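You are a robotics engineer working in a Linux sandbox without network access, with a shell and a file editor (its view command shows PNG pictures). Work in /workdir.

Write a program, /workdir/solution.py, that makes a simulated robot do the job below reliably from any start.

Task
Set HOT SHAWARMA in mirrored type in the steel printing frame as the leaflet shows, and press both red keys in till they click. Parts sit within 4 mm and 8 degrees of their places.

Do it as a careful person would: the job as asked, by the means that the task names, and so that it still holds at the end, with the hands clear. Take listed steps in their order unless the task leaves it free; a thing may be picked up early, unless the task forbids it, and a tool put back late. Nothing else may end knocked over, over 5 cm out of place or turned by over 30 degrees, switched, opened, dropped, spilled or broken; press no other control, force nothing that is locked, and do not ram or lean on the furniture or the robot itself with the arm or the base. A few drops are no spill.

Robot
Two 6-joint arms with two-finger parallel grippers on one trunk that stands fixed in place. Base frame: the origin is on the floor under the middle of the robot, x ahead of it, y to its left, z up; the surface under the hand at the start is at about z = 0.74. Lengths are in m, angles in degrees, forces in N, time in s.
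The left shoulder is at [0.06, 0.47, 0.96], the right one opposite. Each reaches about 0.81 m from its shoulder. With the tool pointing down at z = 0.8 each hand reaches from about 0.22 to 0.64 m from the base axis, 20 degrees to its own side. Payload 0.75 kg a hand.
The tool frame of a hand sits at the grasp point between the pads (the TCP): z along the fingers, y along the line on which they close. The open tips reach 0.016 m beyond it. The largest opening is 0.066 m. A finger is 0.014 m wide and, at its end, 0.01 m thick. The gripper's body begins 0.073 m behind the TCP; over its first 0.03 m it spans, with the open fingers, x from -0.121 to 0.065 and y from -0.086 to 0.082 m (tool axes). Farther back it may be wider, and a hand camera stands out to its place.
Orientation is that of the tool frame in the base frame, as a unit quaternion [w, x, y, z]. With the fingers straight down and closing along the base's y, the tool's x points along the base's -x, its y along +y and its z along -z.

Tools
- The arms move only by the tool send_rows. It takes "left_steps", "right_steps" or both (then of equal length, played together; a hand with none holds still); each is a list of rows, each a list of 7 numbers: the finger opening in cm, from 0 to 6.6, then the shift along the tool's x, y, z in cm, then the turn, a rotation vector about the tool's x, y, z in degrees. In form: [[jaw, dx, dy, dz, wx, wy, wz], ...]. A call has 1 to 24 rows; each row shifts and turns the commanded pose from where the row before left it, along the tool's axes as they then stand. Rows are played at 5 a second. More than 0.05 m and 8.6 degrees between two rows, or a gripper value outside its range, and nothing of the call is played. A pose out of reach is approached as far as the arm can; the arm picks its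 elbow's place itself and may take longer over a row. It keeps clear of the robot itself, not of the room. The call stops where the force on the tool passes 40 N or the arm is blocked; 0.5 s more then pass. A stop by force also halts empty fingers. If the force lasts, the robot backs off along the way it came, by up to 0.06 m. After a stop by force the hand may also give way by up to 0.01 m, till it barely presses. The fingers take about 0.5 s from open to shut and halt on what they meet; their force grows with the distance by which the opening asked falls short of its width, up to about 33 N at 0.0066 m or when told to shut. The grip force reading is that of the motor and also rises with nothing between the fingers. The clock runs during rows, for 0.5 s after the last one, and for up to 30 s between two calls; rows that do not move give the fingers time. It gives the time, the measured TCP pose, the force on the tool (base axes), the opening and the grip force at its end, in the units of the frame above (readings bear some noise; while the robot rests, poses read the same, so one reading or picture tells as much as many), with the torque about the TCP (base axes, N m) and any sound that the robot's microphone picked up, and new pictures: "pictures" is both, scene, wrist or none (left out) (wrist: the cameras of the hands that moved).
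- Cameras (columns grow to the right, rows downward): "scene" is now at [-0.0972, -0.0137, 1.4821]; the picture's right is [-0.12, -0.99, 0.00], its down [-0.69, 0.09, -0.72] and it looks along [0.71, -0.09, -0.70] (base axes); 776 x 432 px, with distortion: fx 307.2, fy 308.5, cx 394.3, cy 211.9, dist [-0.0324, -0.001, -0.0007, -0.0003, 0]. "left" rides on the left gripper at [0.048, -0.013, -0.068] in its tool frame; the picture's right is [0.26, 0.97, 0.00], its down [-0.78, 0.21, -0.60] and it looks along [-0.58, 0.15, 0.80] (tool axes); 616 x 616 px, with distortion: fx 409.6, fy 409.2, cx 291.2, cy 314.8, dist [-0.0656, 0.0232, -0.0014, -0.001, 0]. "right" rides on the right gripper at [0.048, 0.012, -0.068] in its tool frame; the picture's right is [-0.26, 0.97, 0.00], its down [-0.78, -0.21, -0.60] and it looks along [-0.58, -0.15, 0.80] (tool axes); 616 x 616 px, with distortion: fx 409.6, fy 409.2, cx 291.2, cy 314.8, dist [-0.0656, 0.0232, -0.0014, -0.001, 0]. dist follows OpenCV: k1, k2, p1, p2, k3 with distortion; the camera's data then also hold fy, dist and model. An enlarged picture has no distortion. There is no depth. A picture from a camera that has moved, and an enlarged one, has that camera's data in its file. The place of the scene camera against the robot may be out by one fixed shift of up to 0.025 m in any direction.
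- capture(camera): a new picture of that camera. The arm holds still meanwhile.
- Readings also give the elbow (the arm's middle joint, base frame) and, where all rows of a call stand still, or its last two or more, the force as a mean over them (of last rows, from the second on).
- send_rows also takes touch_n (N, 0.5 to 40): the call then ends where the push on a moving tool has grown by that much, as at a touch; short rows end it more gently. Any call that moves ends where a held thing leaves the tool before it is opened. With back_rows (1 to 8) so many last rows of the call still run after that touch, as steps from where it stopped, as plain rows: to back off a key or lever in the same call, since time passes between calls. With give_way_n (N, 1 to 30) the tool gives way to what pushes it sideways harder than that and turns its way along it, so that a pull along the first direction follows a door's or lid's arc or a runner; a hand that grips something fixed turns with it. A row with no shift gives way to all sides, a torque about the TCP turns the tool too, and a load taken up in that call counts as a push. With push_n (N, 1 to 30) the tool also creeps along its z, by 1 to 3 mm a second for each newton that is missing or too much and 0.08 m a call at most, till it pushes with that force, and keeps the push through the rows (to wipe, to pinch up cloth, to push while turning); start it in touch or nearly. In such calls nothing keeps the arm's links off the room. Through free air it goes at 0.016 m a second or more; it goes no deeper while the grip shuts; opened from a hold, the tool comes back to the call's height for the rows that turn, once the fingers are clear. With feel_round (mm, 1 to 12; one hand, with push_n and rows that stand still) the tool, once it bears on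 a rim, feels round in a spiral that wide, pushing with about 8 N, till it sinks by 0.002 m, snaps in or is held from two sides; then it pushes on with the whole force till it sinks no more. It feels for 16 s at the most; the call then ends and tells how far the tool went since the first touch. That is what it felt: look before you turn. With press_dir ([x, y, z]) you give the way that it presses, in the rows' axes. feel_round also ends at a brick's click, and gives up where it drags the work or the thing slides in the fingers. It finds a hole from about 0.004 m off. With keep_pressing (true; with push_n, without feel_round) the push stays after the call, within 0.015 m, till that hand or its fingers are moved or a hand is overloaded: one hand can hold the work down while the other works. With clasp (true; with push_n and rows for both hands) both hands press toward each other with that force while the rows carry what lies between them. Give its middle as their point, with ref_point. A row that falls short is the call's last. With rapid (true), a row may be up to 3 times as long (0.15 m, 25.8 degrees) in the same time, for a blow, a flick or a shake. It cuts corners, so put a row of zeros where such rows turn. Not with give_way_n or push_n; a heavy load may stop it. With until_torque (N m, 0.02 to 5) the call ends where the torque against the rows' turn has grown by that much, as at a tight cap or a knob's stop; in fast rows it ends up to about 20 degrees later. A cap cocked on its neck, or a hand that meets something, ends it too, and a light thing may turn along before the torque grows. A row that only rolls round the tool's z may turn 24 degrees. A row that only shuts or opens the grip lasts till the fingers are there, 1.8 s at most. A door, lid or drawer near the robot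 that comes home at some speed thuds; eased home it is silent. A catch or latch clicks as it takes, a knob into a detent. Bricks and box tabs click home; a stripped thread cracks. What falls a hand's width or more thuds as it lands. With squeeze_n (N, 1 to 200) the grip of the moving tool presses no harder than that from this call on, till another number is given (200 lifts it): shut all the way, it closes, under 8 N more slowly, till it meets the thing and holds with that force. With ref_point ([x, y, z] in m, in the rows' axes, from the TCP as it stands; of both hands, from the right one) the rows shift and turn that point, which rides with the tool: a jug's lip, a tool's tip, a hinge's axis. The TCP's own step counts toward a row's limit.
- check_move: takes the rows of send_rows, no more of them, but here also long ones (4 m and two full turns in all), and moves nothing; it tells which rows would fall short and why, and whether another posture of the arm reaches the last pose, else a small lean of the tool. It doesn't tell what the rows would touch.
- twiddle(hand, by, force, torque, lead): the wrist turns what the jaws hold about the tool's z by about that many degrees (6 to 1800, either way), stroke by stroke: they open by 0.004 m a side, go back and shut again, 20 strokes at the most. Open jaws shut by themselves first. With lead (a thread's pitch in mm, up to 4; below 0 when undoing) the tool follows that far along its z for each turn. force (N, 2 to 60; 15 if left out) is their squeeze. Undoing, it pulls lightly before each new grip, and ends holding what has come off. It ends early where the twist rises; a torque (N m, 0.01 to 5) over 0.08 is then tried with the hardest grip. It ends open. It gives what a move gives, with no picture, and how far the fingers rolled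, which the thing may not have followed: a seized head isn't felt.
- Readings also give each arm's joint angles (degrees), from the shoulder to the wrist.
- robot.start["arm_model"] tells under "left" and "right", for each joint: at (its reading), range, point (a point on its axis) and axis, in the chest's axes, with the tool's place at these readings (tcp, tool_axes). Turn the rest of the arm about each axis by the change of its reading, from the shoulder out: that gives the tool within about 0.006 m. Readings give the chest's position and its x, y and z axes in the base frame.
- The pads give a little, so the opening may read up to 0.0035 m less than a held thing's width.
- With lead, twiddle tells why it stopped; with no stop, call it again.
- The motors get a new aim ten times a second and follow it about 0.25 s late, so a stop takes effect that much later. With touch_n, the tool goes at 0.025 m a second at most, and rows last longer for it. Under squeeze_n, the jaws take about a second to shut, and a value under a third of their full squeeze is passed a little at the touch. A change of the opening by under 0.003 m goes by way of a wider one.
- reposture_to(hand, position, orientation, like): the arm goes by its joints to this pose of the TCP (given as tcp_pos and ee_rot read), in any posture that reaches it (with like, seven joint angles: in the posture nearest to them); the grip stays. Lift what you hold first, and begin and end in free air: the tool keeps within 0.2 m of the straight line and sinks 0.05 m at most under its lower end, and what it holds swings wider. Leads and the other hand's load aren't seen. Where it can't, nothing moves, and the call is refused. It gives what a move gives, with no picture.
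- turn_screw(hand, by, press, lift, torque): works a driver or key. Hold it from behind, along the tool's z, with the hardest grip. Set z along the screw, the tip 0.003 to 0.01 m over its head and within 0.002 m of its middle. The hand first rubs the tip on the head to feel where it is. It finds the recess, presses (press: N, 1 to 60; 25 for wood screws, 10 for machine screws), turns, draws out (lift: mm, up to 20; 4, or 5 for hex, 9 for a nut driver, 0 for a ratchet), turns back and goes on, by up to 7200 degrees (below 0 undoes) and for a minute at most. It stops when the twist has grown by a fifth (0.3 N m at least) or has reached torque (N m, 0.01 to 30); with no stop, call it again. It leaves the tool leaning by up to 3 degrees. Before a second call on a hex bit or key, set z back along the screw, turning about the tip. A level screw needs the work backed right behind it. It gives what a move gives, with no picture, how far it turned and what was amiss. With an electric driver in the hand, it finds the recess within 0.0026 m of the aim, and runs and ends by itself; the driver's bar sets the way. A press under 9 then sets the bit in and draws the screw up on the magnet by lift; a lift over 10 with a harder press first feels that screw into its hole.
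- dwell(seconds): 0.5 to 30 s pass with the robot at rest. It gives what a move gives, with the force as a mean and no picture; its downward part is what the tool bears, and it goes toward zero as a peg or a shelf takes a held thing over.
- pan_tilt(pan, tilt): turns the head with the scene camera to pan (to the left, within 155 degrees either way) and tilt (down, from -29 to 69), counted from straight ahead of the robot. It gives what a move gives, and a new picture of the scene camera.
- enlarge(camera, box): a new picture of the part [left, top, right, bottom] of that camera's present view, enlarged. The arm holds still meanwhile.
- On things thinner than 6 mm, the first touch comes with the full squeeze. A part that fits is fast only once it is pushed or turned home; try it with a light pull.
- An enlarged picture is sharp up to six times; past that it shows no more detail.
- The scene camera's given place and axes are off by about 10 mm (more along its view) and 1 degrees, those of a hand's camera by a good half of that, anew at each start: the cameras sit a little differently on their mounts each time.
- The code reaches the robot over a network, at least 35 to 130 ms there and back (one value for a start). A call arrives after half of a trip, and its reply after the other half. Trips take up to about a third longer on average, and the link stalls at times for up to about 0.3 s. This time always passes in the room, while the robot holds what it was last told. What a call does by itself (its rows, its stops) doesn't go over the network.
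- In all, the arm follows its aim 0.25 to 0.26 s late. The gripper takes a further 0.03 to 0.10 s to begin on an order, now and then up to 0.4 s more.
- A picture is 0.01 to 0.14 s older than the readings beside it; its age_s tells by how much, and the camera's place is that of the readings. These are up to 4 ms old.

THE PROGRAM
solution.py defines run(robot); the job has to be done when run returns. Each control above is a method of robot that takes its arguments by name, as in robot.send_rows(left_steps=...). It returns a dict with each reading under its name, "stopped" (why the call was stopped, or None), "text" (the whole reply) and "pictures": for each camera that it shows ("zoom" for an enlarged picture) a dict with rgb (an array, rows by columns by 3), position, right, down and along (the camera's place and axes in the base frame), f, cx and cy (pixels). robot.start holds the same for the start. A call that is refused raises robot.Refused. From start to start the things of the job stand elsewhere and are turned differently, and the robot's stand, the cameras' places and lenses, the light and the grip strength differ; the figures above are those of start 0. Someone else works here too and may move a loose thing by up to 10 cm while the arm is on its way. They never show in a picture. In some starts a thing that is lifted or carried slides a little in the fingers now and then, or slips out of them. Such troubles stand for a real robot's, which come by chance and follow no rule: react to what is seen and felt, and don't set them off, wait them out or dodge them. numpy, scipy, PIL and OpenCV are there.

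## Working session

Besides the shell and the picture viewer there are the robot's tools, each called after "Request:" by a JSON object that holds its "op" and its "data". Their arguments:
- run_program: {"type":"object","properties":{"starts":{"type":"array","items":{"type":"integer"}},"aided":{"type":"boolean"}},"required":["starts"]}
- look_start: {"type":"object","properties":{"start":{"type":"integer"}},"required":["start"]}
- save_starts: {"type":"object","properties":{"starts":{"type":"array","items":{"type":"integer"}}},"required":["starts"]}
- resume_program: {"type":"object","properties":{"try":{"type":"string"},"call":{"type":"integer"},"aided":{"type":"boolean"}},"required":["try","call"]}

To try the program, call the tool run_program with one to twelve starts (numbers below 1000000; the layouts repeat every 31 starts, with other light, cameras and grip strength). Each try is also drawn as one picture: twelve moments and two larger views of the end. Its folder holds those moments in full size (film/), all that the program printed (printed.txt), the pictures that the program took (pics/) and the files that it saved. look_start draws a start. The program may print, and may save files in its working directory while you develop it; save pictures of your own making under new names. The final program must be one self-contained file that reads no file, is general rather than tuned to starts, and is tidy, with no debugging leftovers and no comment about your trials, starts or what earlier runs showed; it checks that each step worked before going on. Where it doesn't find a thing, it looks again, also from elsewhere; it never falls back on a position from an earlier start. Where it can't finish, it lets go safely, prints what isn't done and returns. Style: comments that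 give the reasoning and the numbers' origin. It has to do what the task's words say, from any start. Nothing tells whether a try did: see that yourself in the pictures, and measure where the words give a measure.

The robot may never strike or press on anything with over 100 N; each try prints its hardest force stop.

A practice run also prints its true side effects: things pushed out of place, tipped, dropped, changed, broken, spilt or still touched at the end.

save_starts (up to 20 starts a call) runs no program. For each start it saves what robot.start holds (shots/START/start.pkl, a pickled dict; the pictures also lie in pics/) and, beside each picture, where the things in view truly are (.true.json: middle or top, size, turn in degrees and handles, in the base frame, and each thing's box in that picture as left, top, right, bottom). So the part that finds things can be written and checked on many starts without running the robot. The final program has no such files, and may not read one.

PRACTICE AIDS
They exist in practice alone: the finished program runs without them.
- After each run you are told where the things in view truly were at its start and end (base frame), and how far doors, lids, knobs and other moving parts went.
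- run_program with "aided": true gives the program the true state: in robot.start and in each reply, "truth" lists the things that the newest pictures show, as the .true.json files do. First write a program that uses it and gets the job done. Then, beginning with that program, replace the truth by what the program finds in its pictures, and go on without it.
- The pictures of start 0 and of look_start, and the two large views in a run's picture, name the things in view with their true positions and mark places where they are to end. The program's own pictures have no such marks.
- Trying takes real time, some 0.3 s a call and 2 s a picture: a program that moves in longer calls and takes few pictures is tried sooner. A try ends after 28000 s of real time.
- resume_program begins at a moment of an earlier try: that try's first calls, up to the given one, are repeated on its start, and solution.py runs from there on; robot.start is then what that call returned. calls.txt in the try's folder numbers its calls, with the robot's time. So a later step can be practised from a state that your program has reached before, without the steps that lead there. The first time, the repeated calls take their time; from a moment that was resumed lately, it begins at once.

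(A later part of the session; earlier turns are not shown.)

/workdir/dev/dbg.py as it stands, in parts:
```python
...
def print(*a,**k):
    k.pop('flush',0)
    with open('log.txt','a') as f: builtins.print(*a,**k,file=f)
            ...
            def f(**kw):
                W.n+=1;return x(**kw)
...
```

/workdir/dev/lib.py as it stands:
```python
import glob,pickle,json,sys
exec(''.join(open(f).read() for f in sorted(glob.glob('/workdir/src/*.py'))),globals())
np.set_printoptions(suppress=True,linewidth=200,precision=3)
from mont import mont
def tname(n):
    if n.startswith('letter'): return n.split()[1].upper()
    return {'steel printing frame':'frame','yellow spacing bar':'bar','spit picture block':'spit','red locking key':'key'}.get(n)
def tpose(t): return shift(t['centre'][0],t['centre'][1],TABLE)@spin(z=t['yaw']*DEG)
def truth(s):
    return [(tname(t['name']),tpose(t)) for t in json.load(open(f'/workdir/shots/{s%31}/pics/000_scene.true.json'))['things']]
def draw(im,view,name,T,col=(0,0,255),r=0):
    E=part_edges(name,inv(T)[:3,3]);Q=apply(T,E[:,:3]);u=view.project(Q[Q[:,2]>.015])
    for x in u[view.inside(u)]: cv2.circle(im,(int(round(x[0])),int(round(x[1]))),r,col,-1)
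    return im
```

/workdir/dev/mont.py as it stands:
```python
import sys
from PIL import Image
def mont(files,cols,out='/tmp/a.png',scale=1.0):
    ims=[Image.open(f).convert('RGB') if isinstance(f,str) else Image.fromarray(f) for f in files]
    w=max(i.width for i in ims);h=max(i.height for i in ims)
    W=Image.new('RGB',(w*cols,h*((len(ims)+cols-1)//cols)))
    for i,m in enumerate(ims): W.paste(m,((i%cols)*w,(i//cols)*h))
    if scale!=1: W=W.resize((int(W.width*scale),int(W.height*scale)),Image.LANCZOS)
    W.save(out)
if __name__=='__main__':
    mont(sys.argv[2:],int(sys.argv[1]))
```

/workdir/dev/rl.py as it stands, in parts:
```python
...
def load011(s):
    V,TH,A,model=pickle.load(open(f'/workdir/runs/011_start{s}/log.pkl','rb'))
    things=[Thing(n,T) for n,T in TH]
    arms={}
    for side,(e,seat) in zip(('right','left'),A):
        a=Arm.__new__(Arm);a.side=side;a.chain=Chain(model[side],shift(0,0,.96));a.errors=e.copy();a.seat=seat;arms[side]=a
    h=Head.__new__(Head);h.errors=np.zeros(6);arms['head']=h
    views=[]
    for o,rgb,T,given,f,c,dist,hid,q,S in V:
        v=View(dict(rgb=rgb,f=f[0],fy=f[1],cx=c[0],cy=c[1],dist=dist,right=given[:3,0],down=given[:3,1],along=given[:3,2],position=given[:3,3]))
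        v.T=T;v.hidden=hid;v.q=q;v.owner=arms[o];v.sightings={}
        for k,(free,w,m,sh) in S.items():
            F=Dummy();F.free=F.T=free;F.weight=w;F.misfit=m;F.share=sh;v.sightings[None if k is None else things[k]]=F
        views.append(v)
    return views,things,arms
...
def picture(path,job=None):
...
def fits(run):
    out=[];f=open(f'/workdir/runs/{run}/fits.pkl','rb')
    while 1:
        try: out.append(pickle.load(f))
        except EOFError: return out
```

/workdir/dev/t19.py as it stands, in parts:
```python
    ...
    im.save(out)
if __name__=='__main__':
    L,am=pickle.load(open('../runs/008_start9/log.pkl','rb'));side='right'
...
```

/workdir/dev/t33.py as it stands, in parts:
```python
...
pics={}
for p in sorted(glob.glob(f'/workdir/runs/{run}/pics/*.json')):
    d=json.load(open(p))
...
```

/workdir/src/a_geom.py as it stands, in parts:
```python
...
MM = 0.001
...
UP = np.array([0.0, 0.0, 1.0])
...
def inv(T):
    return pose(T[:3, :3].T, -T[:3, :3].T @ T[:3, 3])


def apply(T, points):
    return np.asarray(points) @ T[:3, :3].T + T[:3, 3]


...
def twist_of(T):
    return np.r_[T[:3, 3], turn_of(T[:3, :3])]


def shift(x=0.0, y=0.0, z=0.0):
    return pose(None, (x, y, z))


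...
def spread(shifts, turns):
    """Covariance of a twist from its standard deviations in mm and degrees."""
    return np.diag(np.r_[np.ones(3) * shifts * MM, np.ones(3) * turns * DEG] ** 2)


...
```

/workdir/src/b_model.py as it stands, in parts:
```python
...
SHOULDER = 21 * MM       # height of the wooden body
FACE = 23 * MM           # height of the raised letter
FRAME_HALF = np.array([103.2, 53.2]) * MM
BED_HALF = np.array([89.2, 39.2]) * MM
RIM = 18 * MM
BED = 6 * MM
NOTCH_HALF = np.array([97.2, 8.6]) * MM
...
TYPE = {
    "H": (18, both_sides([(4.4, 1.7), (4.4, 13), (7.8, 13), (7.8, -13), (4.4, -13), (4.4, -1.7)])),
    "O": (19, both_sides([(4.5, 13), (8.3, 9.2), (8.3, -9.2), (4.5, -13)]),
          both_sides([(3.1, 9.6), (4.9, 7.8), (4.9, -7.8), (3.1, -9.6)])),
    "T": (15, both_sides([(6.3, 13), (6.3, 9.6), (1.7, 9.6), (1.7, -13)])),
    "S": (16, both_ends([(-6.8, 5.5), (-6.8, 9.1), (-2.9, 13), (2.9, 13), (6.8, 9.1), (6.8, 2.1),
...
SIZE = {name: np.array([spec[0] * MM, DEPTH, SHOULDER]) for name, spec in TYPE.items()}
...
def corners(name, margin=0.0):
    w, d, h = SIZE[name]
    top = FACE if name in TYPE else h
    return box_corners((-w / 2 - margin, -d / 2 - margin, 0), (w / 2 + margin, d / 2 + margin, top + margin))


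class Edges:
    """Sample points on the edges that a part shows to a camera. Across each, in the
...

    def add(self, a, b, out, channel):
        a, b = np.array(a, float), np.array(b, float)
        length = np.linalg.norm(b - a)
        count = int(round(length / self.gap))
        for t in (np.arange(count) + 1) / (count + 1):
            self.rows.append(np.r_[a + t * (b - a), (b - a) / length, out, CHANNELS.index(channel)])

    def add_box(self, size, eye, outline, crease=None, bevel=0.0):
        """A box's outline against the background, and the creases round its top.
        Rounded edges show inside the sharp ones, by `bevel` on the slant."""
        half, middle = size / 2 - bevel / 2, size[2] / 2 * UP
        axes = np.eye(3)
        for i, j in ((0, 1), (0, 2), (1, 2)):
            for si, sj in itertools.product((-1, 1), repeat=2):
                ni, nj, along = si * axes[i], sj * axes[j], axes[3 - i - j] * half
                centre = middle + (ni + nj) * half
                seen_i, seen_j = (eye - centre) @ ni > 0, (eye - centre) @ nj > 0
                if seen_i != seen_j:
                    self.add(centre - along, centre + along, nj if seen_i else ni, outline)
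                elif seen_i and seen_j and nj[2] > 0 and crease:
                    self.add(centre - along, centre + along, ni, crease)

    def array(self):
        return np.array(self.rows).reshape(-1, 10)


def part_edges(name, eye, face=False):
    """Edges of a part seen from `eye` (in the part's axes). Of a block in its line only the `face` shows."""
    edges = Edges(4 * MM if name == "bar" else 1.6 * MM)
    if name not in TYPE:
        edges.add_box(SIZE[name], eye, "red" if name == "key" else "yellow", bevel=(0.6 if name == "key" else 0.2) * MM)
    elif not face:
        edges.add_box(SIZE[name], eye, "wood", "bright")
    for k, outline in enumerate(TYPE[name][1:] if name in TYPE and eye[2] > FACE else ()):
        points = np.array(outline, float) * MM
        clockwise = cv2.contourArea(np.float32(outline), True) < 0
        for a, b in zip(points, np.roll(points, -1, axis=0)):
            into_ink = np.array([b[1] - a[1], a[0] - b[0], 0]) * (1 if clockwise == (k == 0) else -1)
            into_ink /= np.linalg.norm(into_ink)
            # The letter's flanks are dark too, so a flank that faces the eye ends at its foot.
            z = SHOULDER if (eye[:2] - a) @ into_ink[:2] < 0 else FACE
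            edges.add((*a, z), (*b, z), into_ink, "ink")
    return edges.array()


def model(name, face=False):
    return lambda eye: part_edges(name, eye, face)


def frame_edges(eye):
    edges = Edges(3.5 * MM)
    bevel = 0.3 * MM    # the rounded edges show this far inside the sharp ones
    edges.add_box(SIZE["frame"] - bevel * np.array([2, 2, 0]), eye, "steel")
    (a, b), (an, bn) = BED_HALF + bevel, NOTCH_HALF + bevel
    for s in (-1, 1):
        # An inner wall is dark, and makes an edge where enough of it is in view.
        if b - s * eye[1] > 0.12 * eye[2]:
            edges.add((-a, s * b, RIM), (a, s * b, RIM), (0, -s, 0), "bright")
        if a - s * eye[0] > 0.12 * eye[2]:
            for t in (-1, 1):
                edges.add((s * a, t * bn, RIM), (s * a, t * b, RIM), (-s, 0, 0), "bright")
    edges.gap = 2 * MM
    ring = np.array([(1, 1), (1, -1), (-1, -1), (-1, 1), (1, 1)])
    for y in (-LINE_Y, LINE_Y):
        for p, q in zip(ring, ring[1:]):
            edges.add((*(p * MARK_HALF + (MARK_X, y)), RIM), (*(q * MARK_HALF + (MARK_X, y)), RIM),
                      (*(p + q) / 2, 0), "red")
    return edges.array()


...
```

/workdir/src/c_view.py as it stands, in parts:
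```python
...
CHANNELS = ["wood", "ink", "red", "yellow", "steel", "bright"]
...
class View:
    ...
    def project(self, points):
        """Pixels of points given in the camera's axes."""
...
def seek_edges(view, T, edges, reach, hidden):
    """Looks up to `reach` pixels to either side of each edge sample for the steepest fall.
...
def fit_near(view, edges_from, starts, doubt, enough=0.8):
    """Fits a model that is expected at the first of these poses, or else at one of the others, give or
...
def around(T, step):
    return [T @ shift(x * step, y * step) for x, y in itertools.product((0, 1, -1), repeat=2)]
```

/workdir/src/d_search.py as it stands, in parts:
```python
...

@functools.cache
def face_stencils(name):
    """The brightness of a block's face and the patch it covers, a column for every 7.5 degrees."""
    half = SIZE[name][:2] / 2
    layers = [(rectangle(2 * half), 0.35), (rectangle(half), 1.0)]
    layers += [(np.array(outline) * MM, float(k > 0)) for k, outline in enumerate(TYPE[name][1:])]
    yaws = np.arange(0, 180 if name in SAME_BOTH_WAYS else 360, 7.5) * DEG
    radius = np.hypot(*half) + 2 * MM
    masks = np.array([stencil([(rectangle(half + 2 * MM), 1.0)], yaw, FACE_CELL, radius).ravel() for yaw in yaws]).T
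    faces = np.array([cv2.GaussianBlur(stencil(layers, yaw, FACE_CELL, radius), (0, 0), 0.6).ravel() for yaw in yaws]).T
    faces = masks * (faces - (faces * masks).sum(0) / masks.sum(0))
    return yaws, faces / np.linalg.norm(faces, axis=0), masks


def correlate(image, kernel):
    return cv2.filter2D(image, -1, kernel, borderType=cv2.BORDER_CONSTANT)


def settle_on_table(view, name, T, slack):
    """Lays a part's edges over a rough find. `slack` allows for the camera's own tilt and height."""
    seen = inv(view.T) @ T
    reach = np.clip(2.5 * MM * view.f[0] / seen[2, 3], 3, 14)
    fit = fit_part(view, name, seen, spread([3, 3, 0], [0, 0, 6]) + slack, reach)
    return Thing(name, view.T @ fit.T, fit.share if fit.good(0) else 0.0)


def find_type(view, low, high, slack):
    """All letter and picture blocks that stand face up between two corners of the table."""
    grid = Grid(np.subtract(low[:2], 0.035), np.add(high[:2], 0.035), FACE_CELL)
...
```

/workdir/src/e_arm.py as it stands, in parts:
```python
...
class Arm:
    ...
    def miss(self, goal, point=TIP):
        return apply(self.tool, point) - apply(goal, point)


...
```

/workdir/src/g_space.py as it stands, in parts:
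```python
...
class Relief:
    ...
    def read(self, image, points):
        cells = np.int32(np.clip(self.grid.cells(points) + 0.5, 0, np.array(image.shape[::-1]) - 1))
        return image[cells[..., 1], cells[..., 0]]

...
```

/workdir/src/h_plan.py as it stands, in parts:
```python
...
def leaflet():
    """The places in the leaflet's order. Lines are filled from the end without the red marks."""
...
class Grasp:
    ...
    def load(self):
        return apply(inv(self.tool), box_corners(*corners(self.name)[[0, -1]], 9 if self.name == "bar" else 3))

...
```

```bash
cd /workdir/dev; cat > t34.py <<'E'
from rl import *
import collections
def frames(run):
    places=leaflet();pics={}
    for p in sorted(glob.glob(f'/workdir/runs/{run}/pics/*.json')):
        d=json.load(open(p))
        if 'position' in d: pics[tuple(np.round(d['position'],5))+(round(d['f']),)]=p.replace('.json','.png')
    by=collections.defaultdict(list)
    for k,p in pics.items(): by[k[:3]].append(p)
    k=0
    for tag,name,T,T0,share,VT,given,hid,n in fits(run):
        if tag=='placed' and name!='key' and k<14 and places[k].name==name: places[k].part=places[k].T.copy();k+=1
        if tag=='frame':
            c=by[tuple(np.round(given[:3,3],5))]
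            c=[p for p in c if np.abs(np.array(json.load(open(p.replace('.png','.json')))['along'])-given[:3,2]).max()<1e-3]
            if not c: continue
            yield run,n,c[-1],VT,hid,T,T0,share,[(p.name,p.part) for p in places if p.part is not None]
def getview(path,VT,hid):
    v=picture(path);v.T=VT;v.hidden=np.unpackbits(hid)[:v.hidden.size].reshape(v.hidden.shape);return v
def classes(eye):
    C=collections.defaultdict(lambda:Edges(3.5*MM));b=.3*MM
    for ax in (0,1):
        for s in (-1,1):
            n=np.eye(3)[ax]*s;t=np.eye(3)[1-ax]
            h=FRAME_HALF-b;vis=(eye@n-h[ax])/eye[2]
            k='vis' if vis>.12 else 'hid' if vis<0 else 'graze'
            C['outer top '+k].add(n*h[ax]-t*h[1-ax]+RIM*UP,n*h[ax]+t*h[1-ax]+RIM*UP,n,'bright')
            if k=='vis': C['outer foot'].add(n*h[ax]-t*h[1-ax],n*h[ax]+t*h[1-ax],n,'bright')
            h=BED_HALF+b;vis=(h[ax]-eye@n)/eye[2]
            k='vis' if vis>.12 else 'hid' if vis<0 else 'graze'
            for lo,hi in (((-h[0],h[0]),) if ax else ((-h[1],-.009),(.009,h[1]))):
                C['inner top '+k+'xy'[ax]].add(n*h[ax]+t*lo+RIM*UP,n*h[ax]+t*hi+RIM*UP,-n,'bright')
                if k=='vis': C['inner foot'+'xy'[ax]].add(n*h[ax]+t*lo+BED*UP,n*h[ax]+t*hi+BED*UP,-n,'bright')
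    return {k:e.array() for k,e in C.items()}
def unhidden(edges,parts,eye):
    for name,T in parts:
        points,near=apply(inv(T),edges[:,:3]),apply(inv(T),eye)
        entries=(corners(name,1*MM)[[0,-1],None]-points)/(near-points+1e-9)
        edges=edges[np.maximum(entries.min(0).max(1),0)>entries.max(0).min(1)]
    return edges
if __name__=='__main__':
  R=collections.defaultdict(list)
  for run in sorted(glob.glob('/workdir/runs/018_*')):
    L=list(frames(run.split('/')[-1]))
    for run,n,path,VT,hid,T,T0,share,parts in L[::max(1,len(L)//14)]:
        v=getview(path,VT,hid);seen=inv(VT)@T;eye=inv(seen)[:3,3];kind='zoom' if 'zoom' in path else 'hand'
        for k,E in classes(eye).items():
            E=unhidden(E,parts,eye)
            if len(E)<6: continue
            for ch in ('bright','steel'):
                for sg in (1,-1):
                    e=E.copy();e[:,9]=CHANNELS.index(ch);e[:,6:9]*=sg
                    pts,nor,found,sharp=seek_edges(v,seen,e,10,v.hidden)
                    if len(pts)<6: continue
                    S=apply(seen,pts);miss=((found-v.project(S))*nor).sum(1)*S[:,2]/v.f[0]/MM*sg
                    ok=sharp&(abs(miss)<.8)
                    R[k,kind,ch,sg].append((ok.mean(),(sharp&~ok).mean(),np.median(miss[ok]) if ok.any() else np.nan))
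  for k in sorted(R):
    a=np.array(R[k])
    if a[:,0].mean()>.2: print(k,len(a),'hit %.2f p15 %.2f false %.2f off %.2f'%(a[:,0].mean(),np.percentile(a[:,0],15),a[:,1].mean(),np.nanmedian(a[:,2])))
E
time python3 t34.py
```

```text
('inner footx', 'hand', 'bright', -1) 42 hit 0.43 p15 0.00 false 0.53 off -0.70
('inner footx', 'zoom', 'bright', -1) 28 hit 0.65 p15 0.06 false 0.18 off 0.09
('inner footy', 'hand', 'bright', -1) 51 hit 0.61 p15 0.32 false 0.33 off 0.13
('inner footy', 'zoom', 'bright', -1) 24 hit 0.81 p15 0.25 false 0.12 off -0.02
('inner top grazex', 'hand', 'bright', -1) 15 hit 0.30 p15 0.00 false 0.67 off 0.15
('inner top grazex', 'hand', 'bright', 1) 15 hit 0.48 p15 0.01 false 0.47 off -0.57
('inner top grazex', 'zoom', 'bright', -1) 26 hit 0.55 p15 0.04 false 0.27 off 0.58
('inner top grazex', 'zoom', 'bright', 1) 26 hit 0.37 p15 0.06 false 0.54 off -0.64
('inner top grazex', 'zoom', 'steel', -1) 26 hit 0.27 p15 0.06 false 0.13 off 0.51
('inner top grazey', 'hand', 'bright', 1) 16 hit 0.78 p15 0.56 false 0.22 off 0.12
('inner top grazey', 'hand', 'steel', 1) 16 hit 0.23 p15 0.01 false 0.20 off 0.05
('inner top hidx', 'hand', 'bright', -1) 29 hit 0.47 p15 0.08 false 0.43 off -0.19
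('inner top hidx', 'hand', 'bright', 1) 29 hit 0.64 p15 0.40 false 0.35 off -0.36
('inner top hidx', 'hand', 'steel', -1) 29 hit 0.25 p15 0.00 false 0.08 off 0.09
('inner top hidx', 'zoom', 'steel', -1) 8 hit 0.35 p15 0.00 false 0.65 off -0.29
('inner top hidx', 'zoom', 'steel', 1) 8 hit 0.28 p15 0.00 false 0.68 off -0.20
('inner top hidy', 'hand', 'bright', -1) 6 hit 0.22 p15 0.00 false 0.44 off 0.45
('inner top hidy', 'hand', 'bright', 1) 6 hit 0.39 p15 0.23 false 0.54 off 0.35
('inner top hidy', 'zoom', 'bright', -1) 28 hit 0.64 p15 0.00 false 0.35 off 0.46
('inner top hidy', 'zoom', 'bright', 1) 28 hit 0.72 p15 0.20 false 0.28 off -0.55
('inner top visx', 'hand', 'bright', 1) 45 hit 0.89 p15 0.91 false 0.08 off 0.10
('inner top visx', 'zoom', 'bright', 1) 28 hit 0.76 p15 0.17 false 0.21 off 0.02
('inner top visy', 'hand', 'bright', 1) 48 hit 0.92 p15 0.91 false 0.06 off -0.01
('inner top visy', 'zoom', 'bright', 1) 24 hit 0.82 p15 0.14 false 0.17 off -0.07
('outer foot', 'hand', 'bright', -1) 24 hit 0.77 p15 0.25 false 0.23 off 0.21
('outer foot', 'hand', 'steel', -1) 24 hit 0.35 p15 0.00 false 0.32 off 0.19
('outer top graze', 'hand', 'bright', -1) 4 hit 0.64 p15 0.36 false 0.18 off -0.10
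('outer top graze', 'hand', 'bright', 1) 4 hit 0.75 p15 0.45 false 0.25 off 0.38
('outer top graze', 'hand', 'steel', 1) 4 hit 0.75 p15 0.45 false 0.25 off 0.38
('outer top graze', 'zoom', 'bright', -1) 5 hit 0.32 p15 0.23 false 0.68 off 0.50
('outer top graze', 'zoom', 'steel', 1) 5 hit 0.43 p15 0.40 false 0.57 off 0.41
('outer top hid', 'hand', 'bright', -1) 92 hit 0.45 p15 0.06 false 0.19 off -0.10
('outer top hid', 'hand', 'bright', 1) 92 hit 0.29 p15 0.07 false 0.52 off -0.12
('outer top hid', 'hand', 'steel', 1) 92 hit 0.86 p15 0.64 false 0.12 off -0.05
('outer top hid', 'zoom', 'bright', -1) 38 hit 0.22 p15 0.11 false 0.22 off 0.15
('outer top hid', 'zoom', 'bright', 1) 38 hit 0.36 p15 0.14 false 0.62 off -0.52
('outer top hid', 'zoom', 'steel', 1) 38 hit 0.52 p15 0.35 false 0.46 off -0.34
('outer top vis', 'hand', 'bright', -1) 24 hit 0.31 p15 0.00 false 0.57 off -0.59
('outer top vis', 'hand', 'bright', 1) 24 hit 0.81 p15 0.37 false 0.19 off -0.12
('outer top vis', 'hand', 'steel', 1) 24 hit 0.62 p15 0.42 false 0.38 off -0.06
('outer top vis', 'zoom', 'bright', 1) 38 hit 0.79 p15 0.49 false 0.21 off -0.38
('outer top vis', 'zoom', 'steel', 1) 38 hit 0.81 p15 0.59 false 0.19 off -0.29
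real	0m14.784s
user	0m13.064s
sys	0m0.385s
```

```bash
cd /workdir && python3 - <<'E'
import re
p='src/b_model.py';s=open(p).read()
a=s.index('def frame_edges(eye):');b=s.index('    edges.gap = 2 * MM\n    ring')
s=s[:a]+'''def frame_edges(eye):
    edges = Edges(3.5 * MM)
    bevel = 0.3 * MM    # the rounded edges show this far inside the sharp ones
    outer, inner = FRAME_HALF - bevel, BED_HALF + bevel
    for i, s in itertools.product((0, 1), (-1, 1)):
        out, along, top = s * np.eye(3)[i], np.eye(3)[1 - i], RIM * UP
        # The walls mirror the table darkly, and make an edge where enough of them is in view.
        middle, half = out * outer[i] + top, along * outer[1 - i]
        edges.add(middle - half, middle + half, out, "bright" if eye @ out - outer[i] > 0.12 * eye[2] else "steel")
        if inner[i] - eye @ out > 0.12 * eye[2]:
            middle, notch = out * inner[i] + top, along * (NOTCH_HALF[1] + bevel) * (i == 0)
            for t in (-1, 1):
                edges.add(middle + t * notch, middle + t * along * inner[1 - i], -out, "bright")
'''+s[b:]
open(p,'w').write(s)
E
cd dev; cat > t35.py <<'E'
from t34 import *
import t34
out=[];ims=[]
for run in sorted(glob.glob('/workdir/runs/01[89]_*')):
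    L=list(frames(run.split('/')[-1]))
    for run,n,path,VT,hid,T,T0,share,parts in L[::max(1,len(L)//16)]:
        v=getview(path,VT,hid);edges=functools.partial(forme_edges,parts);res=[]
        for S in (T0,T@shift(4*MM,2*MM),T@shift(-4*MM,-2*MM)):
            T2=fit_near(v,edges,around(S,4*MM),spread([2.5,2.5,0],[0,0,1]),.7)[0]
            T2,fit=fit_near(v,edges,[T2],spread([1,1,0],[0,0,.3]));res.append((T2,fit))
        sp=max(np.linalg.norm((inv(res[0][0])@r[0])[:3,3]) for r in res)/MM
        T2,fit=res[0];d=twist_of(inv(T)@T2)/U
        out.append((share,fit.share,sp,'zoom' in path,*d))
        if sp>1.5 or abs(d[:3]).max()>1 or fit.share<.5: print(run,n,path[-9:-4],'%.2f -> %.2f/%d spread %.1f'%(share,fit.share,fit.count,sp),d.round(1))
o=np.array(out)
for z in (0,1): print(z,np.percentile(o[o[:,3]==z][:,:3],(5,50,95),axis=0).T,o[o[:,3]==z][:,4:].mean(0))
E
time python3 t35.py
```

```text
Still running in the background as job /tmp/bash_jobs.1000/c3500abfb802 (pid 4519).
```

```bash
cd /workdir; grep -l "left the tool" runs/*/log.txt runs/*/printed.txt; for f in runs/01[78]_*/log.txt; do python3 - "$f" <<'E'
import re,sys
L=open(sys.argv[1]).read().split('\n');out=[]
for i,l in enumerate(L):
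    if l.startswith('held'):
        v=[float(x) for x in re.search(r'\[(.*?)\]',l).group(1).split()]
        if max(map(abs,v[:3]))>2.9 or max(map(abs,v[3:]))>3: out.append(l[5:]+' <'+L[i-1][:5])
print(sys.argv[1],sum(l.startswith('pick') for l in L),*out,sep='\n  ')
E
done; cat /tmp/bash_jobs.1000/c3500abfb802/stdout; nproc; uptime
```

```text
runs/018_start11/log.txt
runs/017_start0/log.txt
  22
  #27 H 0.85/155 [-1.3 -0.3 -3.2 -0.3 -2.6 -0.2] <pick 
  #51 A 0.44/141 [-0.9  0.4  0.9  0.4 -3.8 -0. ] <stuck
runs/017_start1/log.txt
  8
  #8 H 0.74/135 [ 0.3 -0.2  3.6  0.1  0.8 -0. ] <pick 
runs/017_start12/log.txt
  20
  #44 A 0.81/138 [-1.9 -0.3  3.8 -0.1  0.3  0.1] <pick 
runs/017_start5/log.txt
  29
  #75 R 0.68/132 [-1.9  0.2  3.  -0.2 -0.3 -0.2] <pick 
runs/018_start1/log.txt
  21
  #63 key 1.00/47 [-3.3 -0.4 -2.3 -0.   0.1 -0. ] <pick 
runs/018_start10/log.txt
  9
  #33 spit 0.81/266 [ 0.5 -0.2 -3.3 -0.3 -2.4 -0.1] <steps
runs/018_start11/log.txt
  9
  #21 O 0.73/153 [ 0.2  0.  -4.3  0.3  2.5  0.1] <pick 
  #27 spit 0.84/316 [-0.6  0.2 -6.6  0.4 -0.3  0.1] <pick 
  #33 H 0.27/172 [ 0.3 -2.7 -4.5 -1.9 -3.1  0.6] <grip 
  #35 H 0.29/171 [-0.8 -2.7 -4.3 -2.1 -5.   1.1] <surve
  #37 H 0.24/172 [-1.  -3.8 -5.  -3.8 -1.5 -1.1] <surve
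  #39 H 0.25/172 [-1.5 -3.9 -5.1 -4.5  2.2 -2.9] <surve
  #41 H 0.24/173 [-0.1 -3.9 -4.9 -3.8 -5.5 -0.2] <surve
  #43 H 0.25/157 [-1.7 -3.  -2.  -3.8  5.8 -4.2] <surve
  #45 H 0.20/160 [-2.6 -2.3 -2.6 -2.2  3.9 -2.8] <surve
runs/018_start13/log.txt
  21
  #57 key 0.91/56 [ 0.4 -0.5 -1.2 -2.3  7.3 -3.2] <grip 
runs/018_start14/log.txt
  9
  #17 spit 0.74/312 [-1.2  0.  -2.8  0.1  3.7 -0. ] <surve
runs/018_start2/log.txt
  22
  #16 T 0.43/97 [-1.5 -2.5  2.7  3.4  4.1  0.5] <grip 
runs/018_start5/log.txt
  25
runs/018_start6/log.txt
  27
  #36 H 0.20/122 [-2.9 -3.   3.2 -1.9  7.6 -1.3] <grip 
2
 15:16:08 up  4:34,  0 users,  load average: 1.08, 0.91, 0.71
```

```bash
cd /workdir; sed -n 91,122p runs/018_start5/log.txt | cut -c1-200; echo; sed -n 55,68p runs/018_start6/log.txt | cut -c1-200; grep placed runs/018_start6/log.txt | head -16;  cat /tmp/bash_jobs.1000/c3500abfb802/stdout
```

```text
plan A 8.2 ('left', 1, 0, False) 0.0 0.0 [470. 290.]
pick #41 A 0.90/194 [ 0.4  0.1  0.1 -0.1 -0.  -0.3]
held #42 A 0.80/132 [-0.3 -0.3  0.  -0.7 -0.5  0.3]
plan A 0.0 ('left', 0, 0, False) 0.0 0.0 0.0
pick #43 A 0.94/194 [ 1.2 -0.1  0.4  0.  -0.  -0.1]
held #44 A 0.78/143 [-0.2  0.3  0.7 -0.1  0.1  0.3]
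frame #44 f 0.56/163 [-1.3  0.3 -0.8 -0.2 -0.   0.4]
steps [-5.5 -3.2 19.4] [-6.2 -3.6 10.1] [-4.3  0.5  9.7] [-5.4 -0.1  6.8] [-5.   0.2  3.6] [-0.7  0.7  3. ]
frame #45 f 0.51/239 [-0.1 -0.1 -0.   0.1  0.  -0.1]
placed #45 A 0.95/75 [-0.8 -0.1 -0.9  0.3  1.1  0.1]
plan R 8.4 ('right', 2, 0, False) 10.0 0.0 3.5
pick #46 R 0.90/187 [ 0.3  0.3  0.6  0.  -0.   0.3]
held #47 R 0.71/140 [ 1.6  0.2  0.1 -0.1  0.8  0.4]
frame #47 f 0.48/208 [ 0.3  0.3 -0.2 -0.3  0.4 -0.1]
steps [-5.1 -4.  19.3] [-4.4 -4.3 11.1] [-4.4 -3.2 10.9] [-3.2  0.2  9.8] [-3.3 -0.1  6.5] [-4.  -0.2  3. ] [-1.4  0.3  4.2] [-1.   0.8  5.8]
frame #48 f 0.42/227 [-0.6  0.2 -0.5 -0.   0.1 -0.1]
placed #48 R 0.93/82 [-3.5 -0.   1.1 -0.2 -1.  -0.1]
plan M 0.3 ('left', 0, 0, False) 0.0 0.0 0.0
pick #49 M 0.87/234 [ 0.2 -0.2 -0.3  0.1 -0.  -0.1]
held #50 M 0.65/178 [-1.   0.2  1.6 -0.   1.9  0.1]
frame #50 f 0.54/257 [ 0.6 -0.5 -0.1 -0.1 -0.3  0.3]
steps [-7.5 -3.8 19.4] [-7.8 -3.8 10. ] [-7.   0.7  9.7] [-6.4  0.1  7.2] [-6.8 -0.2  3.7] [-3.5  1.   3.3] [-3.2  1.   3.4]
frame #51 f 0.49/278 [-0.  -0.  -0.4 -0.2 -0.  -0. ]
placed #51 M 0.83/106 [-3.8  0.2  0.1  0.1  0.1 -0.7]
plan A 9.0 ('left', 2, 0, False) 25.0 0.0 3.2
pick #52 A 0.92/194 [ 0.6 -0.   0.8  0.   0.1  0. ]
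held #53 A 0.75/142 [ 0.4 -0.1  0.5  0.1  0.8  0.1]
frame #53 f 0.82/135 [-1.2 -0.2 -1.3  0.  -0.2 -0. ]
steps [-7.6 -3.4 18.6] [-9.5 -3.9 10.9] [-7.9  0.3 10.8] [-8.1 -0.1  7.3] [-7.7 -0.1  4.5] [-1.1  0.7  3.4]
frame #54 f 0.71/228 [ 0.2  0.3 -1.1 -0.  -0.1  0.1]
placed #54 A 0.92/75 [-4.   0.3 -0.1 -0.3 -1.5 -0.1]
plan key 0.3 ('left', 2, 0, False) 5.0 0.0 0.1

plan T 0.3 ('right', 2, 0, False) 0.0 0.0 0.0
pick #23 T 1.00/149 [ 0.5  0.3  0.1 -0.   0.1  0.3]
held #24 T 0.84/103 [-0.5  0.1  1.4 -0.2 -0.1 -0.1]
frame #24 f 0.69/158 [-0.3 -0.2 -1.6  0.1 -0.1 -0.2]
steps [-7.4 -4.4 18.9] [-6.2 -2.5 10.3] [-6.8  0.5 10.8] [-7.   0.2  8. ] [-6.2 -0.1  4.3] [-0.8  0.   5.8]
frame #25 f 0.79/212 [-0.1  0.3 -0.9  0.3  0.   0. ]
placed #25 T 0.96/48 [-1.3 -0.3  0.7 -0.2 -0.2  0. ]
plan spit 0.5 ('left', 0, 0, False) 0.0 0.0 0.0
pick #26 spit 0.99/341 [ 0.1 -0.3  0.3 -0.  -0.2  0.1]
held #27 spit 0.81/311 [-0.3  0.  -0.  -0.4  0.1  0.1]
frame #27 f 0.72/68 [-0.4 -0.4  0.2 -0.2 -0.2 -0.1]
steps [-5.8 -5.4 19.2] [-7.3 -4.3 10.4] [-7.7 -0.1  9.8] [-6.6 -0.5  7. ] [-5.9 -0.6  3.2] [-1.  -0.5  2.8]
frame #28 f 0.74/194 [-0.2 -0.   0.   0.  -0.2  0.1]
placed #28 spit 0.98/190 [-1.5 -0.   0.9 -0.2  0.1  0.4]
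placed #5 bar 1.00/80 [-0.6 -0.  -0.5 -0.2 -0.8  0.2]
placed #8 spit 0.67/190 [ 0.8  0.6  1.   0.7  1.6 -0.3]
placed #19 H 0.95/80 [-1.  -0.4  0.5 -0.1 -1.2  0.5]
placed #22 O 0.85/84 [-3.7 -0.4  0.8 -0.5  0.6  0.3]
placed #25 T 0.96/48 [-1.3 -0.3  0.7 -0.2 -0.2  0. ]
placed #28 spit 0.98/190 [-1.5 -0.   0.9 -0.2  0.1  0.4]
placed #31 S 0.96/72 [ 1.1 -0.4  0.7  0.6 -0.8  0.4]
placed #39 H 0.94/80 [-1.8 -0.3  1.8  0.   0.7 -0.1]
placed #42 A 0.93/75 [-1.  -0.  -0.6  0.3 -1.2 -0.1]
placed #45 W 0.86/104 [-1.  -0.1 -0.2 -0.1 -0.1  0.2]
placed #48 A 0.95/75 [-3.4  0.5 -0.5  0.6  0.9 -1.3]
placed #56 R 0.91/82 [-3.6 -0.1  0.2  0.1  0.4  0.7]
placed #61 M 0.96/106 [-4.4 -0.3  0.5  0.4  0.7  0.3]
placed #64 A 0.97/75 [-0.4  0.3 -0.1 -0.3 -1.2  0.1]
placed #127 spit 0.94/190 [-0.3  0.2  0.3  0.1 -0.1 -0.1]
placed #127 H 0.89/80 [-0.4 -0.2 -0.2 -0.1  0.6 -0. ]
```

```bash
kill -- -$(cat /tmp/bash_jobs.1000/c3500abfb802/pid); cd /workdir/dev; cat > t36.py <<'E'
from t34 import *
import cProfile,pstats
L=list(frames('018_start1'))
run,n,path,VT,hid,T,T0,share,parts=L[-3]
v=getview(path,VT,hid);edges=functools.partial(forme_edges,parts)
cProfile.run('fit_near(v,edges,[T],spread([1,1,0],[0,0,.3]));getview(path,VT,hid)','/tmp/p');pstats.Stats('/tmp/p').sort_stats('cumtime').print_stats(14)
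E
python3 t36.py | tail -22
```

```text
         269831 function calls (269788 primitive calls) in 0.657 seconds

   Ordered by: cumulative time
   List reduced from 310 to 14 due to restriction <14>

   ncalls  tottime  percall  cumtime  percall filename:lineno(function)
        1    0.000    0.000    0.657    0.657 {built-in method builtins.exec}
        1    0.001    0.001    0.657    0.657 <string>:1(<module>)
        1    0.000    0.000    0.597    0.597 <string>:430(fit_near)
        1    0.005    0.005    0.597    0.597 <string>:388(__init__)
        4    0.012    0.003    0.532    0.133 <string>:231(forme_edges)
     1160    0.095    0.000    0.419    0.000 <string>:160(add)
       52    0.037    0.001    0.412    0.008 <string>:186(part_edges)
        4    0.003    0.001    0.079    0.020 <string>:209(frame_edges)
        1    0.000    0.000    0.058    0.058 /workdir/dev/t34.py:18(getview)
        1    0.000    0.000    0.058    0.058 /workdir/dev/rl.py:23(picture)
    48092    0.041    0.000    0.042    0.000 {built-in method numpy.array}
        1    0.024    0.024    0.038    0.038 <string>:278(__init__)
        4    0.009    0.002    0.034    0.009 <string>:350(seek_edges)
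```

```bash
cd /workdir && python3 - <<'E'
p='src/b_model.py';s=open(p).read()
a=s.index('    def add(self, a, b, out, channel):');b=s.index('    def add_box(')
s=s[:a]+'''    def add(self, a, b, out, channel):
        self.rows.append((*a, *b, *out, CHANNELS.index(channel), self.gap))

'''+s[b:]
s=s.replace('''        return np.array(self.rows).reshape(-1, 10)
''','''        """A row for each sample: its place, the edge's direction, `out` and the channel."""
        rows = np.array(self.rows, float).reshape(-1, 11)
        run = rows[:, 3:6] - rows[:, :3]
        length = np.linalg.norm(run, axis=1)
        counts = np.int32(np.round(length / rows[:, 10]))
        i = np.repeat(np.arange(len(rows)), counts)
        share = (np.arange(len(i)) - (np.cumsum(counts) - counts)[i] + 1) / (counts[i] + 1)
        return np.c_[rows[i, :3] + share[:, None] * run[i], run[i] / length[i, None], rows[i, 6:10]]
''')
a=s.index('def part_edges(');b=s.index('def model(')
s=s[:a]+'''@functools.cache
def letter_edges(name):
    edges = Edges(1.6 * MM)
    for k, outline in enumerate(TYPE[name][1:]):
        points = np.array(outline, float) * MM
        clockwise = cv2.contourArea(np.float32(outline), True) < 0
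        for a, b in zip(points, np.roll(points, -1, axis=0)):
            into_ink = np.array([b[1] - a[1], a[0] - b[0], 0]) * (1 if clockwise == (k == 0) else -1)
            edges.add((*a, FACE), (*b, FACE), into_ink / np.linalg.norm(into_ink), "ink")
    return edges.array()


def part_edges(name, eye, face=False):
    """Edges of a part seen from `eye` (in the part's axes). Of a block in its line only the `face` shows."""
    edges = Edges(4 * MM if name == "bar" else 1.6 * MM)
    if name not in TYPE:
        edges.add_box(SIZE[name], eye, "red" if name == "key" else "yellow", bevel=(0.6 if name == "key" else 0.2) * MM)
    elif not face:
        edges.add_box(SIZE[name], eye, "wood", "bright")
    if name not in TYPE or eye[2] < FACE:
        return edges.array()
    # The letter's flanks are dark too, so a flank that faces the eye ends at its foot.
    letter = letter_edges(name).copy()
    letter[((eye - letter[:, :3]) * letter[:, 6:9]).sum(1) < 0, 2] = SHOULDER
    return np.vstack([edges.array(), letter])


'''+s[b:]
open(p,'w').write(s)
E
cd dev; python3 t36.py | tail -20 | cut -c1-150; time timeout 500 python3 t35.py
```

```text
   Ordered by: cumulative time
   List reduced from 320 to 14 due to restriction <14>

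   ncalls  tottime  percall  cumtime  percall filename:lineno(function)
        1    0.000    0.000    0.184    0.184 {built-in method builtins.exec}
        1    0.001    0.001    0.183    0.183 <string>:1(<module>)
        1    0.000    0.000    0.126    0.126 <string>:441(fit_near)
        1    0.005    0.005    0.125    0.125 <string>:399(__init__)
        4    0.008    0.002    0.063    0.016 <string>:242(forme_edges)
        1    0.000    0.000    0.056    0.056 /workdir/dev/t34.py:18(getview)
        1    0.000    0.000    0.056    0.056 /workdir/dev/rl.py:23(picture)
        1    0.019    0.019    0.034    0.034 <string>:289(__init__)
        4    0.008    0.002    0.032    0.008 <string>:361(seek_edges)
       52    0.003    0.000    0.027    0.001 <string>:201(part_edges)
        7    0.019    0.003    0.019    0.003 {method 'decode' of 'ImagingDecoder' objects}
       65    0.006    0.000    0.015    0.000 <string>:178(array)


018_start1 1 scene 0.56 -> 0.70/308 spread 0.6 [-0.2  1.3 -0.3  0.   0.1 -0.4]
018_start1 27 _left 0.57 -> 0.58/108 spread 4.9 [ 4.2  0.   0.4 -0.2  0.2 -0. ]
018_start1 36 right 0.68 -> 0.58/226 spread 2.0 [-0.5  0.  -0.2  0.  -0.1  0. ]
018_start1 60 scene 0.47 -> 0.54/560 spread 2.5 [-1.4  2.3 -3.  -0.3  0.2 -0.1]
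018_start1 66 scene 0.50 -> 0.52/560 spread 1.3 [-1.6  1.3 -1.1 -0.1  0.1 -0.2]
018_start1 70 scene 0.64 -> 0.52/560 spread 1.4 [-1.9  1.3 -1.2 -0.1  0.3  0. ]
018_start1 74 scene 0.63 -> 0.52/560 spread 1.2 [-1.9  1.6 -1.9 -0.2  0.3 -0. ]
018_start1 78 scene 0.60 -> 0.52/560 spread 1.5 [-2.1  1.6 -2.3 -0.2  0.3  0. ]
018_start1 82 scene 0.64 -> 0.54/560 spread 3.2 [-2.   2.4 -3.7 -0.4  0.3  0.1]
018_start1 86 _left 0.51 -> 0.81/275 spread 0.1 [-4.1 -0.5  2.2 -0.2 -0.4 -0.2]
018_start1 91 scene 0.64 -> 0.54/560 spread 3.0 [-2.1  2.1 -3.7 -0.4  0.3  0.2]
018_start10 1 _zoom 0.58 -> 0.56/308 spread 1.1 [ 0.   1.1 -1.4 -0.2 -0.2 -0.1]
018_start10 12 _zoom 0.48 -> 0.75/308 spread 0.3 [ 0.3  1.8 -1.7 -0.2  0.2  0.2]
018_start10 20 _zoom 0.50 -> 0.69/308 spread 0.8 [ 0.1  1.7 -1.8 -0.2 -0.2  0.1]
018_start10 28 _zoom 0.47 -> 0.75/308 spread 0.2 [-0.   1.7 -1.9 -0.2  0.   0.1]
018_start10 36 _zoom 0.48 -> 0.75/308 spread 0.2 [-0.   1.6 -1.8 -0.3  0.2  0.2]
018_start10 44 _zoom 0.51 -> 0.75/308 spread 0.4 [-0.   1.5 -1.6 -0.2  0.   0.2]
018_start10 52 _zoom 0.50 -> 0.69/308 spread 1.0 [-0.3  1.5 -1.9 -0.2 -0.2  0.1]
018_start10 60 _zoom 0.48 -> 0.75/308 spread 0.1 [-0.3  1.5 -1.8 -0.3  0.   0.1]
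018_start10 68 _zoom 0.57 -> 0.75/308 spread 0.5 [-0.3  1.1 -1.4 -0.1 -0.   0. ]
018_start11 9 right 0.84 -> 0.85/149 spread 2.1 [ 0.3 -0.   0.1  0.   0.   0. ]
018_start11 11 right 0.81 -> 0.82/143 spread 1.7 [ 0. -0. -0.  0. -0. -0.]
018_start11 15 right 0.82 -> 0.85/152 spread 1.7 [ 0.6 -0.   0.1  0.1  0.   0. ]
018_start11 19 right 0.79 -> 0.74/248 spread 1.7 [-1.1  0.  -0.   0.  -0.1 -0. ]
018_start11 38 _zoom 0.56 -> 0.65/409 spread 1.0 [ 0.1 -0.9  1.3  0.2  0.1 -0.1]
018_start11 47 _zoom 0.62 -> 0.64/409 spread 0.5 [ 0.1 -0.6  1.1  0.1 -0.  -0.1]
018_start13 7 right 0.97 -> 0.96/71 spread 4.1 [-0.1 -0.  -0.   0.  -0.1  0. ]
018_start13 10 right 0.78 -> 0.80/199 spread 0.0 [-1.3  0.1 -0.2 -0.1 -0.3 -0.1]
018_start13 16 right 0.72 -> 0.75/179 spread 1.3 [-2.  -0.  -0.1 -0.1 -0.6 -0.1]
018_start13 21 right 0.81 -> 0.82/84 spread 0.1 [-2.7 -0.  -0.1 -0.1  0.1 -0.1]
018_start13 24 right 0.63 -> 0.82/204 spread 2.4 [ 0.8  0.1  0.5  0.  -0.   0. ]
018_start13 27 right 0.57 -> 0.66/231 spread 2.7 [ 2.3  0.1  1.1 -0.1  0.1  0. ]
018_start13 30 right 0.63 -> 0.66/247 spread 0.3 [-1.7 -0.  -0.8 -0.  -0.2 -0.1]
018_start13 34 _zoom 0.39 -> 0.65/448 spread 0.3 [ 0.  -0.5  1.3  0.2  0.1 -0.1]
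018_start13 39 right 0.47 -> 0.65/281 spread 0.1 [-1.3  0.1 -0.3  0.1 -0.4 -0.2]
018_start13 42 right 0.53 -> 0.57/267 spread 1.1 [-1.4 -0.   0.1  0.1 -0.6 -0.5]
018_start13 45 right 0.49 -> 0.51/247 spread 0.8 [-2.   0.3 -0.5 -0.  -0.5  0.1]
018_start13 61 right 0.68 -> 0.75/283 spread 0.2 [-3.2 -0.1  0.2  0.1 -0.1 -0.1]
018_start13 64 _zoom 0.58 -> 0.67/560 spread 2.0 [-3.1 -1.3  3.   0.3 -0.2 -0.3]
018_start13 67 _zoom 0.60 -> 0.66/560 spread 0.8 [-2.9 -0.6  1.1  0.1  0.  -0.1]
018_start13 69 right 0.65 -> 0.57/233 spread 8.5 [-3.2 -0.5 -0.2 -0.2 -0.2 -0.3]
018_start13 72 _zoom 0.60 -> 0.66/560 spread 0.8 [-2.9 -0.6  1.   0.1  0.1 -0.1]
018_start13 75 _zoom 0.60 -> 0.66/560 spread 0.6 [-3.3 -1.2  1.9  0.2 -0.1 -0.2]
018_start13 77 _zoom 0.60 -> 0.69/560 spread 1.7 [-3.2 -1.2  2.   0.1 -0.2 -0.2]
018_start14 1 _zoom 0.74 -> 0.59/308 spread 3.5 [ 0.1 -0.6  0.6 -0.  -0.   0.1]
018_start14 7 _left 1.00 -> 1.00/15 spread 4.1 [ 0.1 -0.   0.2 -0.  -0.  -0.1]
018_start14 11 _left 1.00 -> 1.00/14 spread 3.8 [ 0. -0.  0.  0. -0. -0.]
018_start14 15 _left 1.00 -> 0.94/16 spread 4.2 [ 0.  -0.   0.1 -0.  -0.   0. ]
018_start14 19 _left 1.00 -> 1.00/13 spread 3.8 [-0.  0. -0. -0.  0. -0.]
018_start14 23 _left 1.00 -> 1.00/13 spread 3.8 [-0.  -0.   0.1  0.   0.   0. ]
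018_start14 27 _left 0.94 -> 0.94/18 spread 4.1 [-0. -0.  0.  0.  0.  0.]
018_start14 31 _left 1.00 -> 1.00/13 spread 4.0 [ 0. -0. -0. -0. -0.  0.]
018_start14 35 _left 1.00 -> 1.00/16 spread 4.7 [ 0.1  0.1 -0.2 -0.  -0.  -0. ]
018_start14 36 _zoom 0.56 -> 0.70/308 spread 0.2 [-0.3  1.4 -1.7 -0.3 -0.   0.2]
018_start2 1 _zoom 0.58 -> 0.46/308 spread 1.0 [ 0.  -2.6  1.4  0.1 -0.1 -0.1]
018_start2 7 right 0.86 -> 0.80/30 spread 4.2 [-0.1 -0.   0.   0.1  0.   0. ]
018_start2 18 right 0.60 -> 0.72/146 spread 0.6 [-1.6 -0.  -0.  -0.1 -0.4 -0.2]
018_start2 23 right 0.81 -> 0.93/56 spread 5.2 [-0.3  0.1  0.   0.1 -0.   0.1]
018_start2 26 right 0.83 -> 0.89/88 spread 5.1 [-0.9 -0.1  0.  -0.1  0.2  0.1]
018_start2 50 right 0.46 -> 0.58/234 spread 2.1 [ 1.5 -0.3 -0.8  0.  -0.  -0.1]
018_start2 72 _zoom 0.61 -> 0.65/560 spread 0.1 [-0.2 -0.6  1.   0.1 -0.1 -0.1]
018_start5 1 _zoom 0.62 -> 0.55/308 spread 0.3 [ 1.8  0.4  0.3  0.1 -0.2 -0.6]
018_start5 9 _zoom 0.53 -> 0.55/308 spread 0.8 [ 1.9  1.8 -0.1 -0.1  0.3 -0.2]
018_start5 19 _left 0.78 -> 0.76/123 spread 3.6 [-0.3 -0.  -0.   0.   0.  -0. ]
018_start5 75 _left 0.48 -> 0.68/243 spread 0.7 [ 0.3  0.8 -1.5 -0.1  0.1  0. ]
018_start5 80 _zoom 0.55 -> 0.58/578 spread 1.0 [ 1.1  0.7 -0.4 -0.1  0.1 -0. ]
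018_start5 101 _zoom 0.68 -> 0.57/578 spread 0.4 [ 0.2 -0.5  1.4  0.1  0.1  0. ]
018_start5 114 _left 0.80 -> 0.47/256 spread 0.0 [-0.  -0.1 -1.   0.  -0.2 -0.2]
018_start6 1 _zoom 0.56 -> 0.00/0 spread 7.3 [1.8 2.5 0.6 0.1 0.  1.6]
018_start6 14 _left 0.89 -> 0.95/37 spread 4.7 [-0.9 -0.   0.1 -0.   0.1  0. ]
018_start6 22 _left 0.67 -> 0.65/164 spread 5.1 [ 1.9  0.  -0.  -0.  -0.  -0. ]
018_start6 30 _left 0.79 -> 0.78/32 spread 3.4 [-0.8  0.   0.  -0.   0.  -0. ]
018_start6 48 _left 0.49 -> 0.75/151 spread 0.0 [-1.1 -0.1  0.2 -0.1 -0.2  0. ]
018_start6 56 right 0.67 -> 0.68/208 spread 0.3 [-1.5  0.   0.  -0.1 -0.2  0.1]
018_start6 71 _zoom 0.51 -> 0.00/0 spread 5.9 [ 0.4  1.9  0.   0.  -0.1  1.7]
018_start6 111 _zoom 0.46 -> 0.00/0 spread 5.4 [ 0.2  1.4  0.4  0.1  0.1 -1.9]
019_start1 1 right 0.41 -> 0.44/238 spread 13.3 [ 3.2 -0.  -0.1 -0.  -0.   0. ]
019_start1 2 right 0.43 -> 0.48/262 spread 13.8 [ 6.8  0.   0.   0.1 -0.   0. ]
019_start1 3 right 0.55 -> 0.44/238 spread 6.5 [-4.4 -0.   0.   0.   0.   0. ]
019_start1 4 right 0.47 -> 0.48/266 spread 6.5 [ 6.9  0.   0.  -0.   0.  -0. ]
019_start1 5 right 0.53 -> 0.42/242 spread 6.8 [-4.5 -0.   0.   0.  -0.   0. ]
019_start1 6 right 0.41 -> 0.49/269 spread 13.5 [ 6.9 -1.  -1.7 -0.2 -0.4  0.3]
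019_start1 7 right 0.52 -> 0.53/246 spread 0.1 [ 2.4  0.   0.  -0.1  0.  -0. ]
019_start1 8 right 0.46 -> 0.48/274 spread 0.3 [ 1.6  0.1  0.3  0.1  0.2 -0.1]
0 [[0.46 0.67 0.98]
 [0.49 0.75 0.96]
 [0.03 0.24 5.57]] [-0.12  0.12 -0.19 -0.02 -0.04 -0.  ]
1 [[0.45 0.53 0.68]
 [0.21 0.65 0.75]
 [0.06 0.59 4.56]] [-0.19  0.44 -0.16 -0.04  0.01 -0.05]
real	4m10.113s
user	4m7.938s
sys	0m0.525s
```

```bash
cd /workdir/dev; python3 - <<'E'
s=open('t34.py').read()
s=s.replace("""            yield run,n,c[-1],""","""            if len(c)>1:
                j=cv2.imread(f'/workdir/runs/{run}/v{n:03d}.jpg')
                c=sorted(c,key=lambda p:(lambda i:-1e9 if i.shape!=j.shape else -np.abs(np.int16(i)-j).mean())(cv2.imread(p)))
            yield run,n,c[-1],""")
s=s.replace("def frames(run):\n","def frames(run):\n    f=f'/tmp/fr_{run}.pkl'\n    if not os.path.exists(f): pickle.dump(list(frames0(run)),open(f,'wb'))\n    return pickle.load(open(f,'rb'))\ndef frames0(run):\n")
open('t34.py','w').write(s)
E
cat > t37.py <<'E'
from t34 import *
ims=[]
for a in sys.argv[1:]:
    run,n=a.split(':');run,n,path,VT,hid,T,T0,share,parts=next(x for x in frames(run) if x[1]==int(n))
    v=getview(path,VT,hid);edges=functools.partial(forme_edges,parts)
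    T2=fit_near(v,edges,around(T0,4*MM),spread([2.5,2.5,0],[0,0,1]),.7)[0]
    T2,fit=fit_near(v,edges,[T2],spread([1,1,0],[0,0,.3]));print(a,fit.share,fit.count,(twist_of(inv(T0)@T2)/U).round(1))
    im=cv2.resize(v.rgb[...,::-1],None,fx=1.5,fy=1.5,interpolation=cv2.INTER_CUBIC)
    pts,nor,found,sharp=seek_edges(v,fit.T,edges(inv(fit.T)[:3,3]),3,v.hidden)
    at=v.project(apply(fit.T,pts));ok=sharp&(np.linalg.norm(at-found,axis=1)<1.2)
    for x,o in zip(at,ok): cv2.circle(im,tuple(np.int32((x+.5)*1.5)),2,(0,255,0) if o else (255,0,255),-1)
    ims.append(f'/tmp/o{len(ims)}.png');cv2.imwrite(ims[-1],im)
os.system('python3 mont.py 2 '+' '.join(ims))
E
python3 t37.py 019_start1:1 018_start13:69 018_start1:27 018_start2:1
```

```text
019_start1:1 0.4369747899159664 238 [-1.4  0.3 -0.6  0.2 -0.2  0.1]
018_start13:69 0.5708154506437768 233 [-2.8 -1.  -0.7 -0.1 -0.1 -0.2]
018_start1:27 0.5833333333333334 108 [ 4.7 -0.5 -0.7  0.2  0.2  0.2]
018_start2:1 0.6298701298701299 308 [-1.4 -3.   1.   0.1 -0.1  0.5]
```

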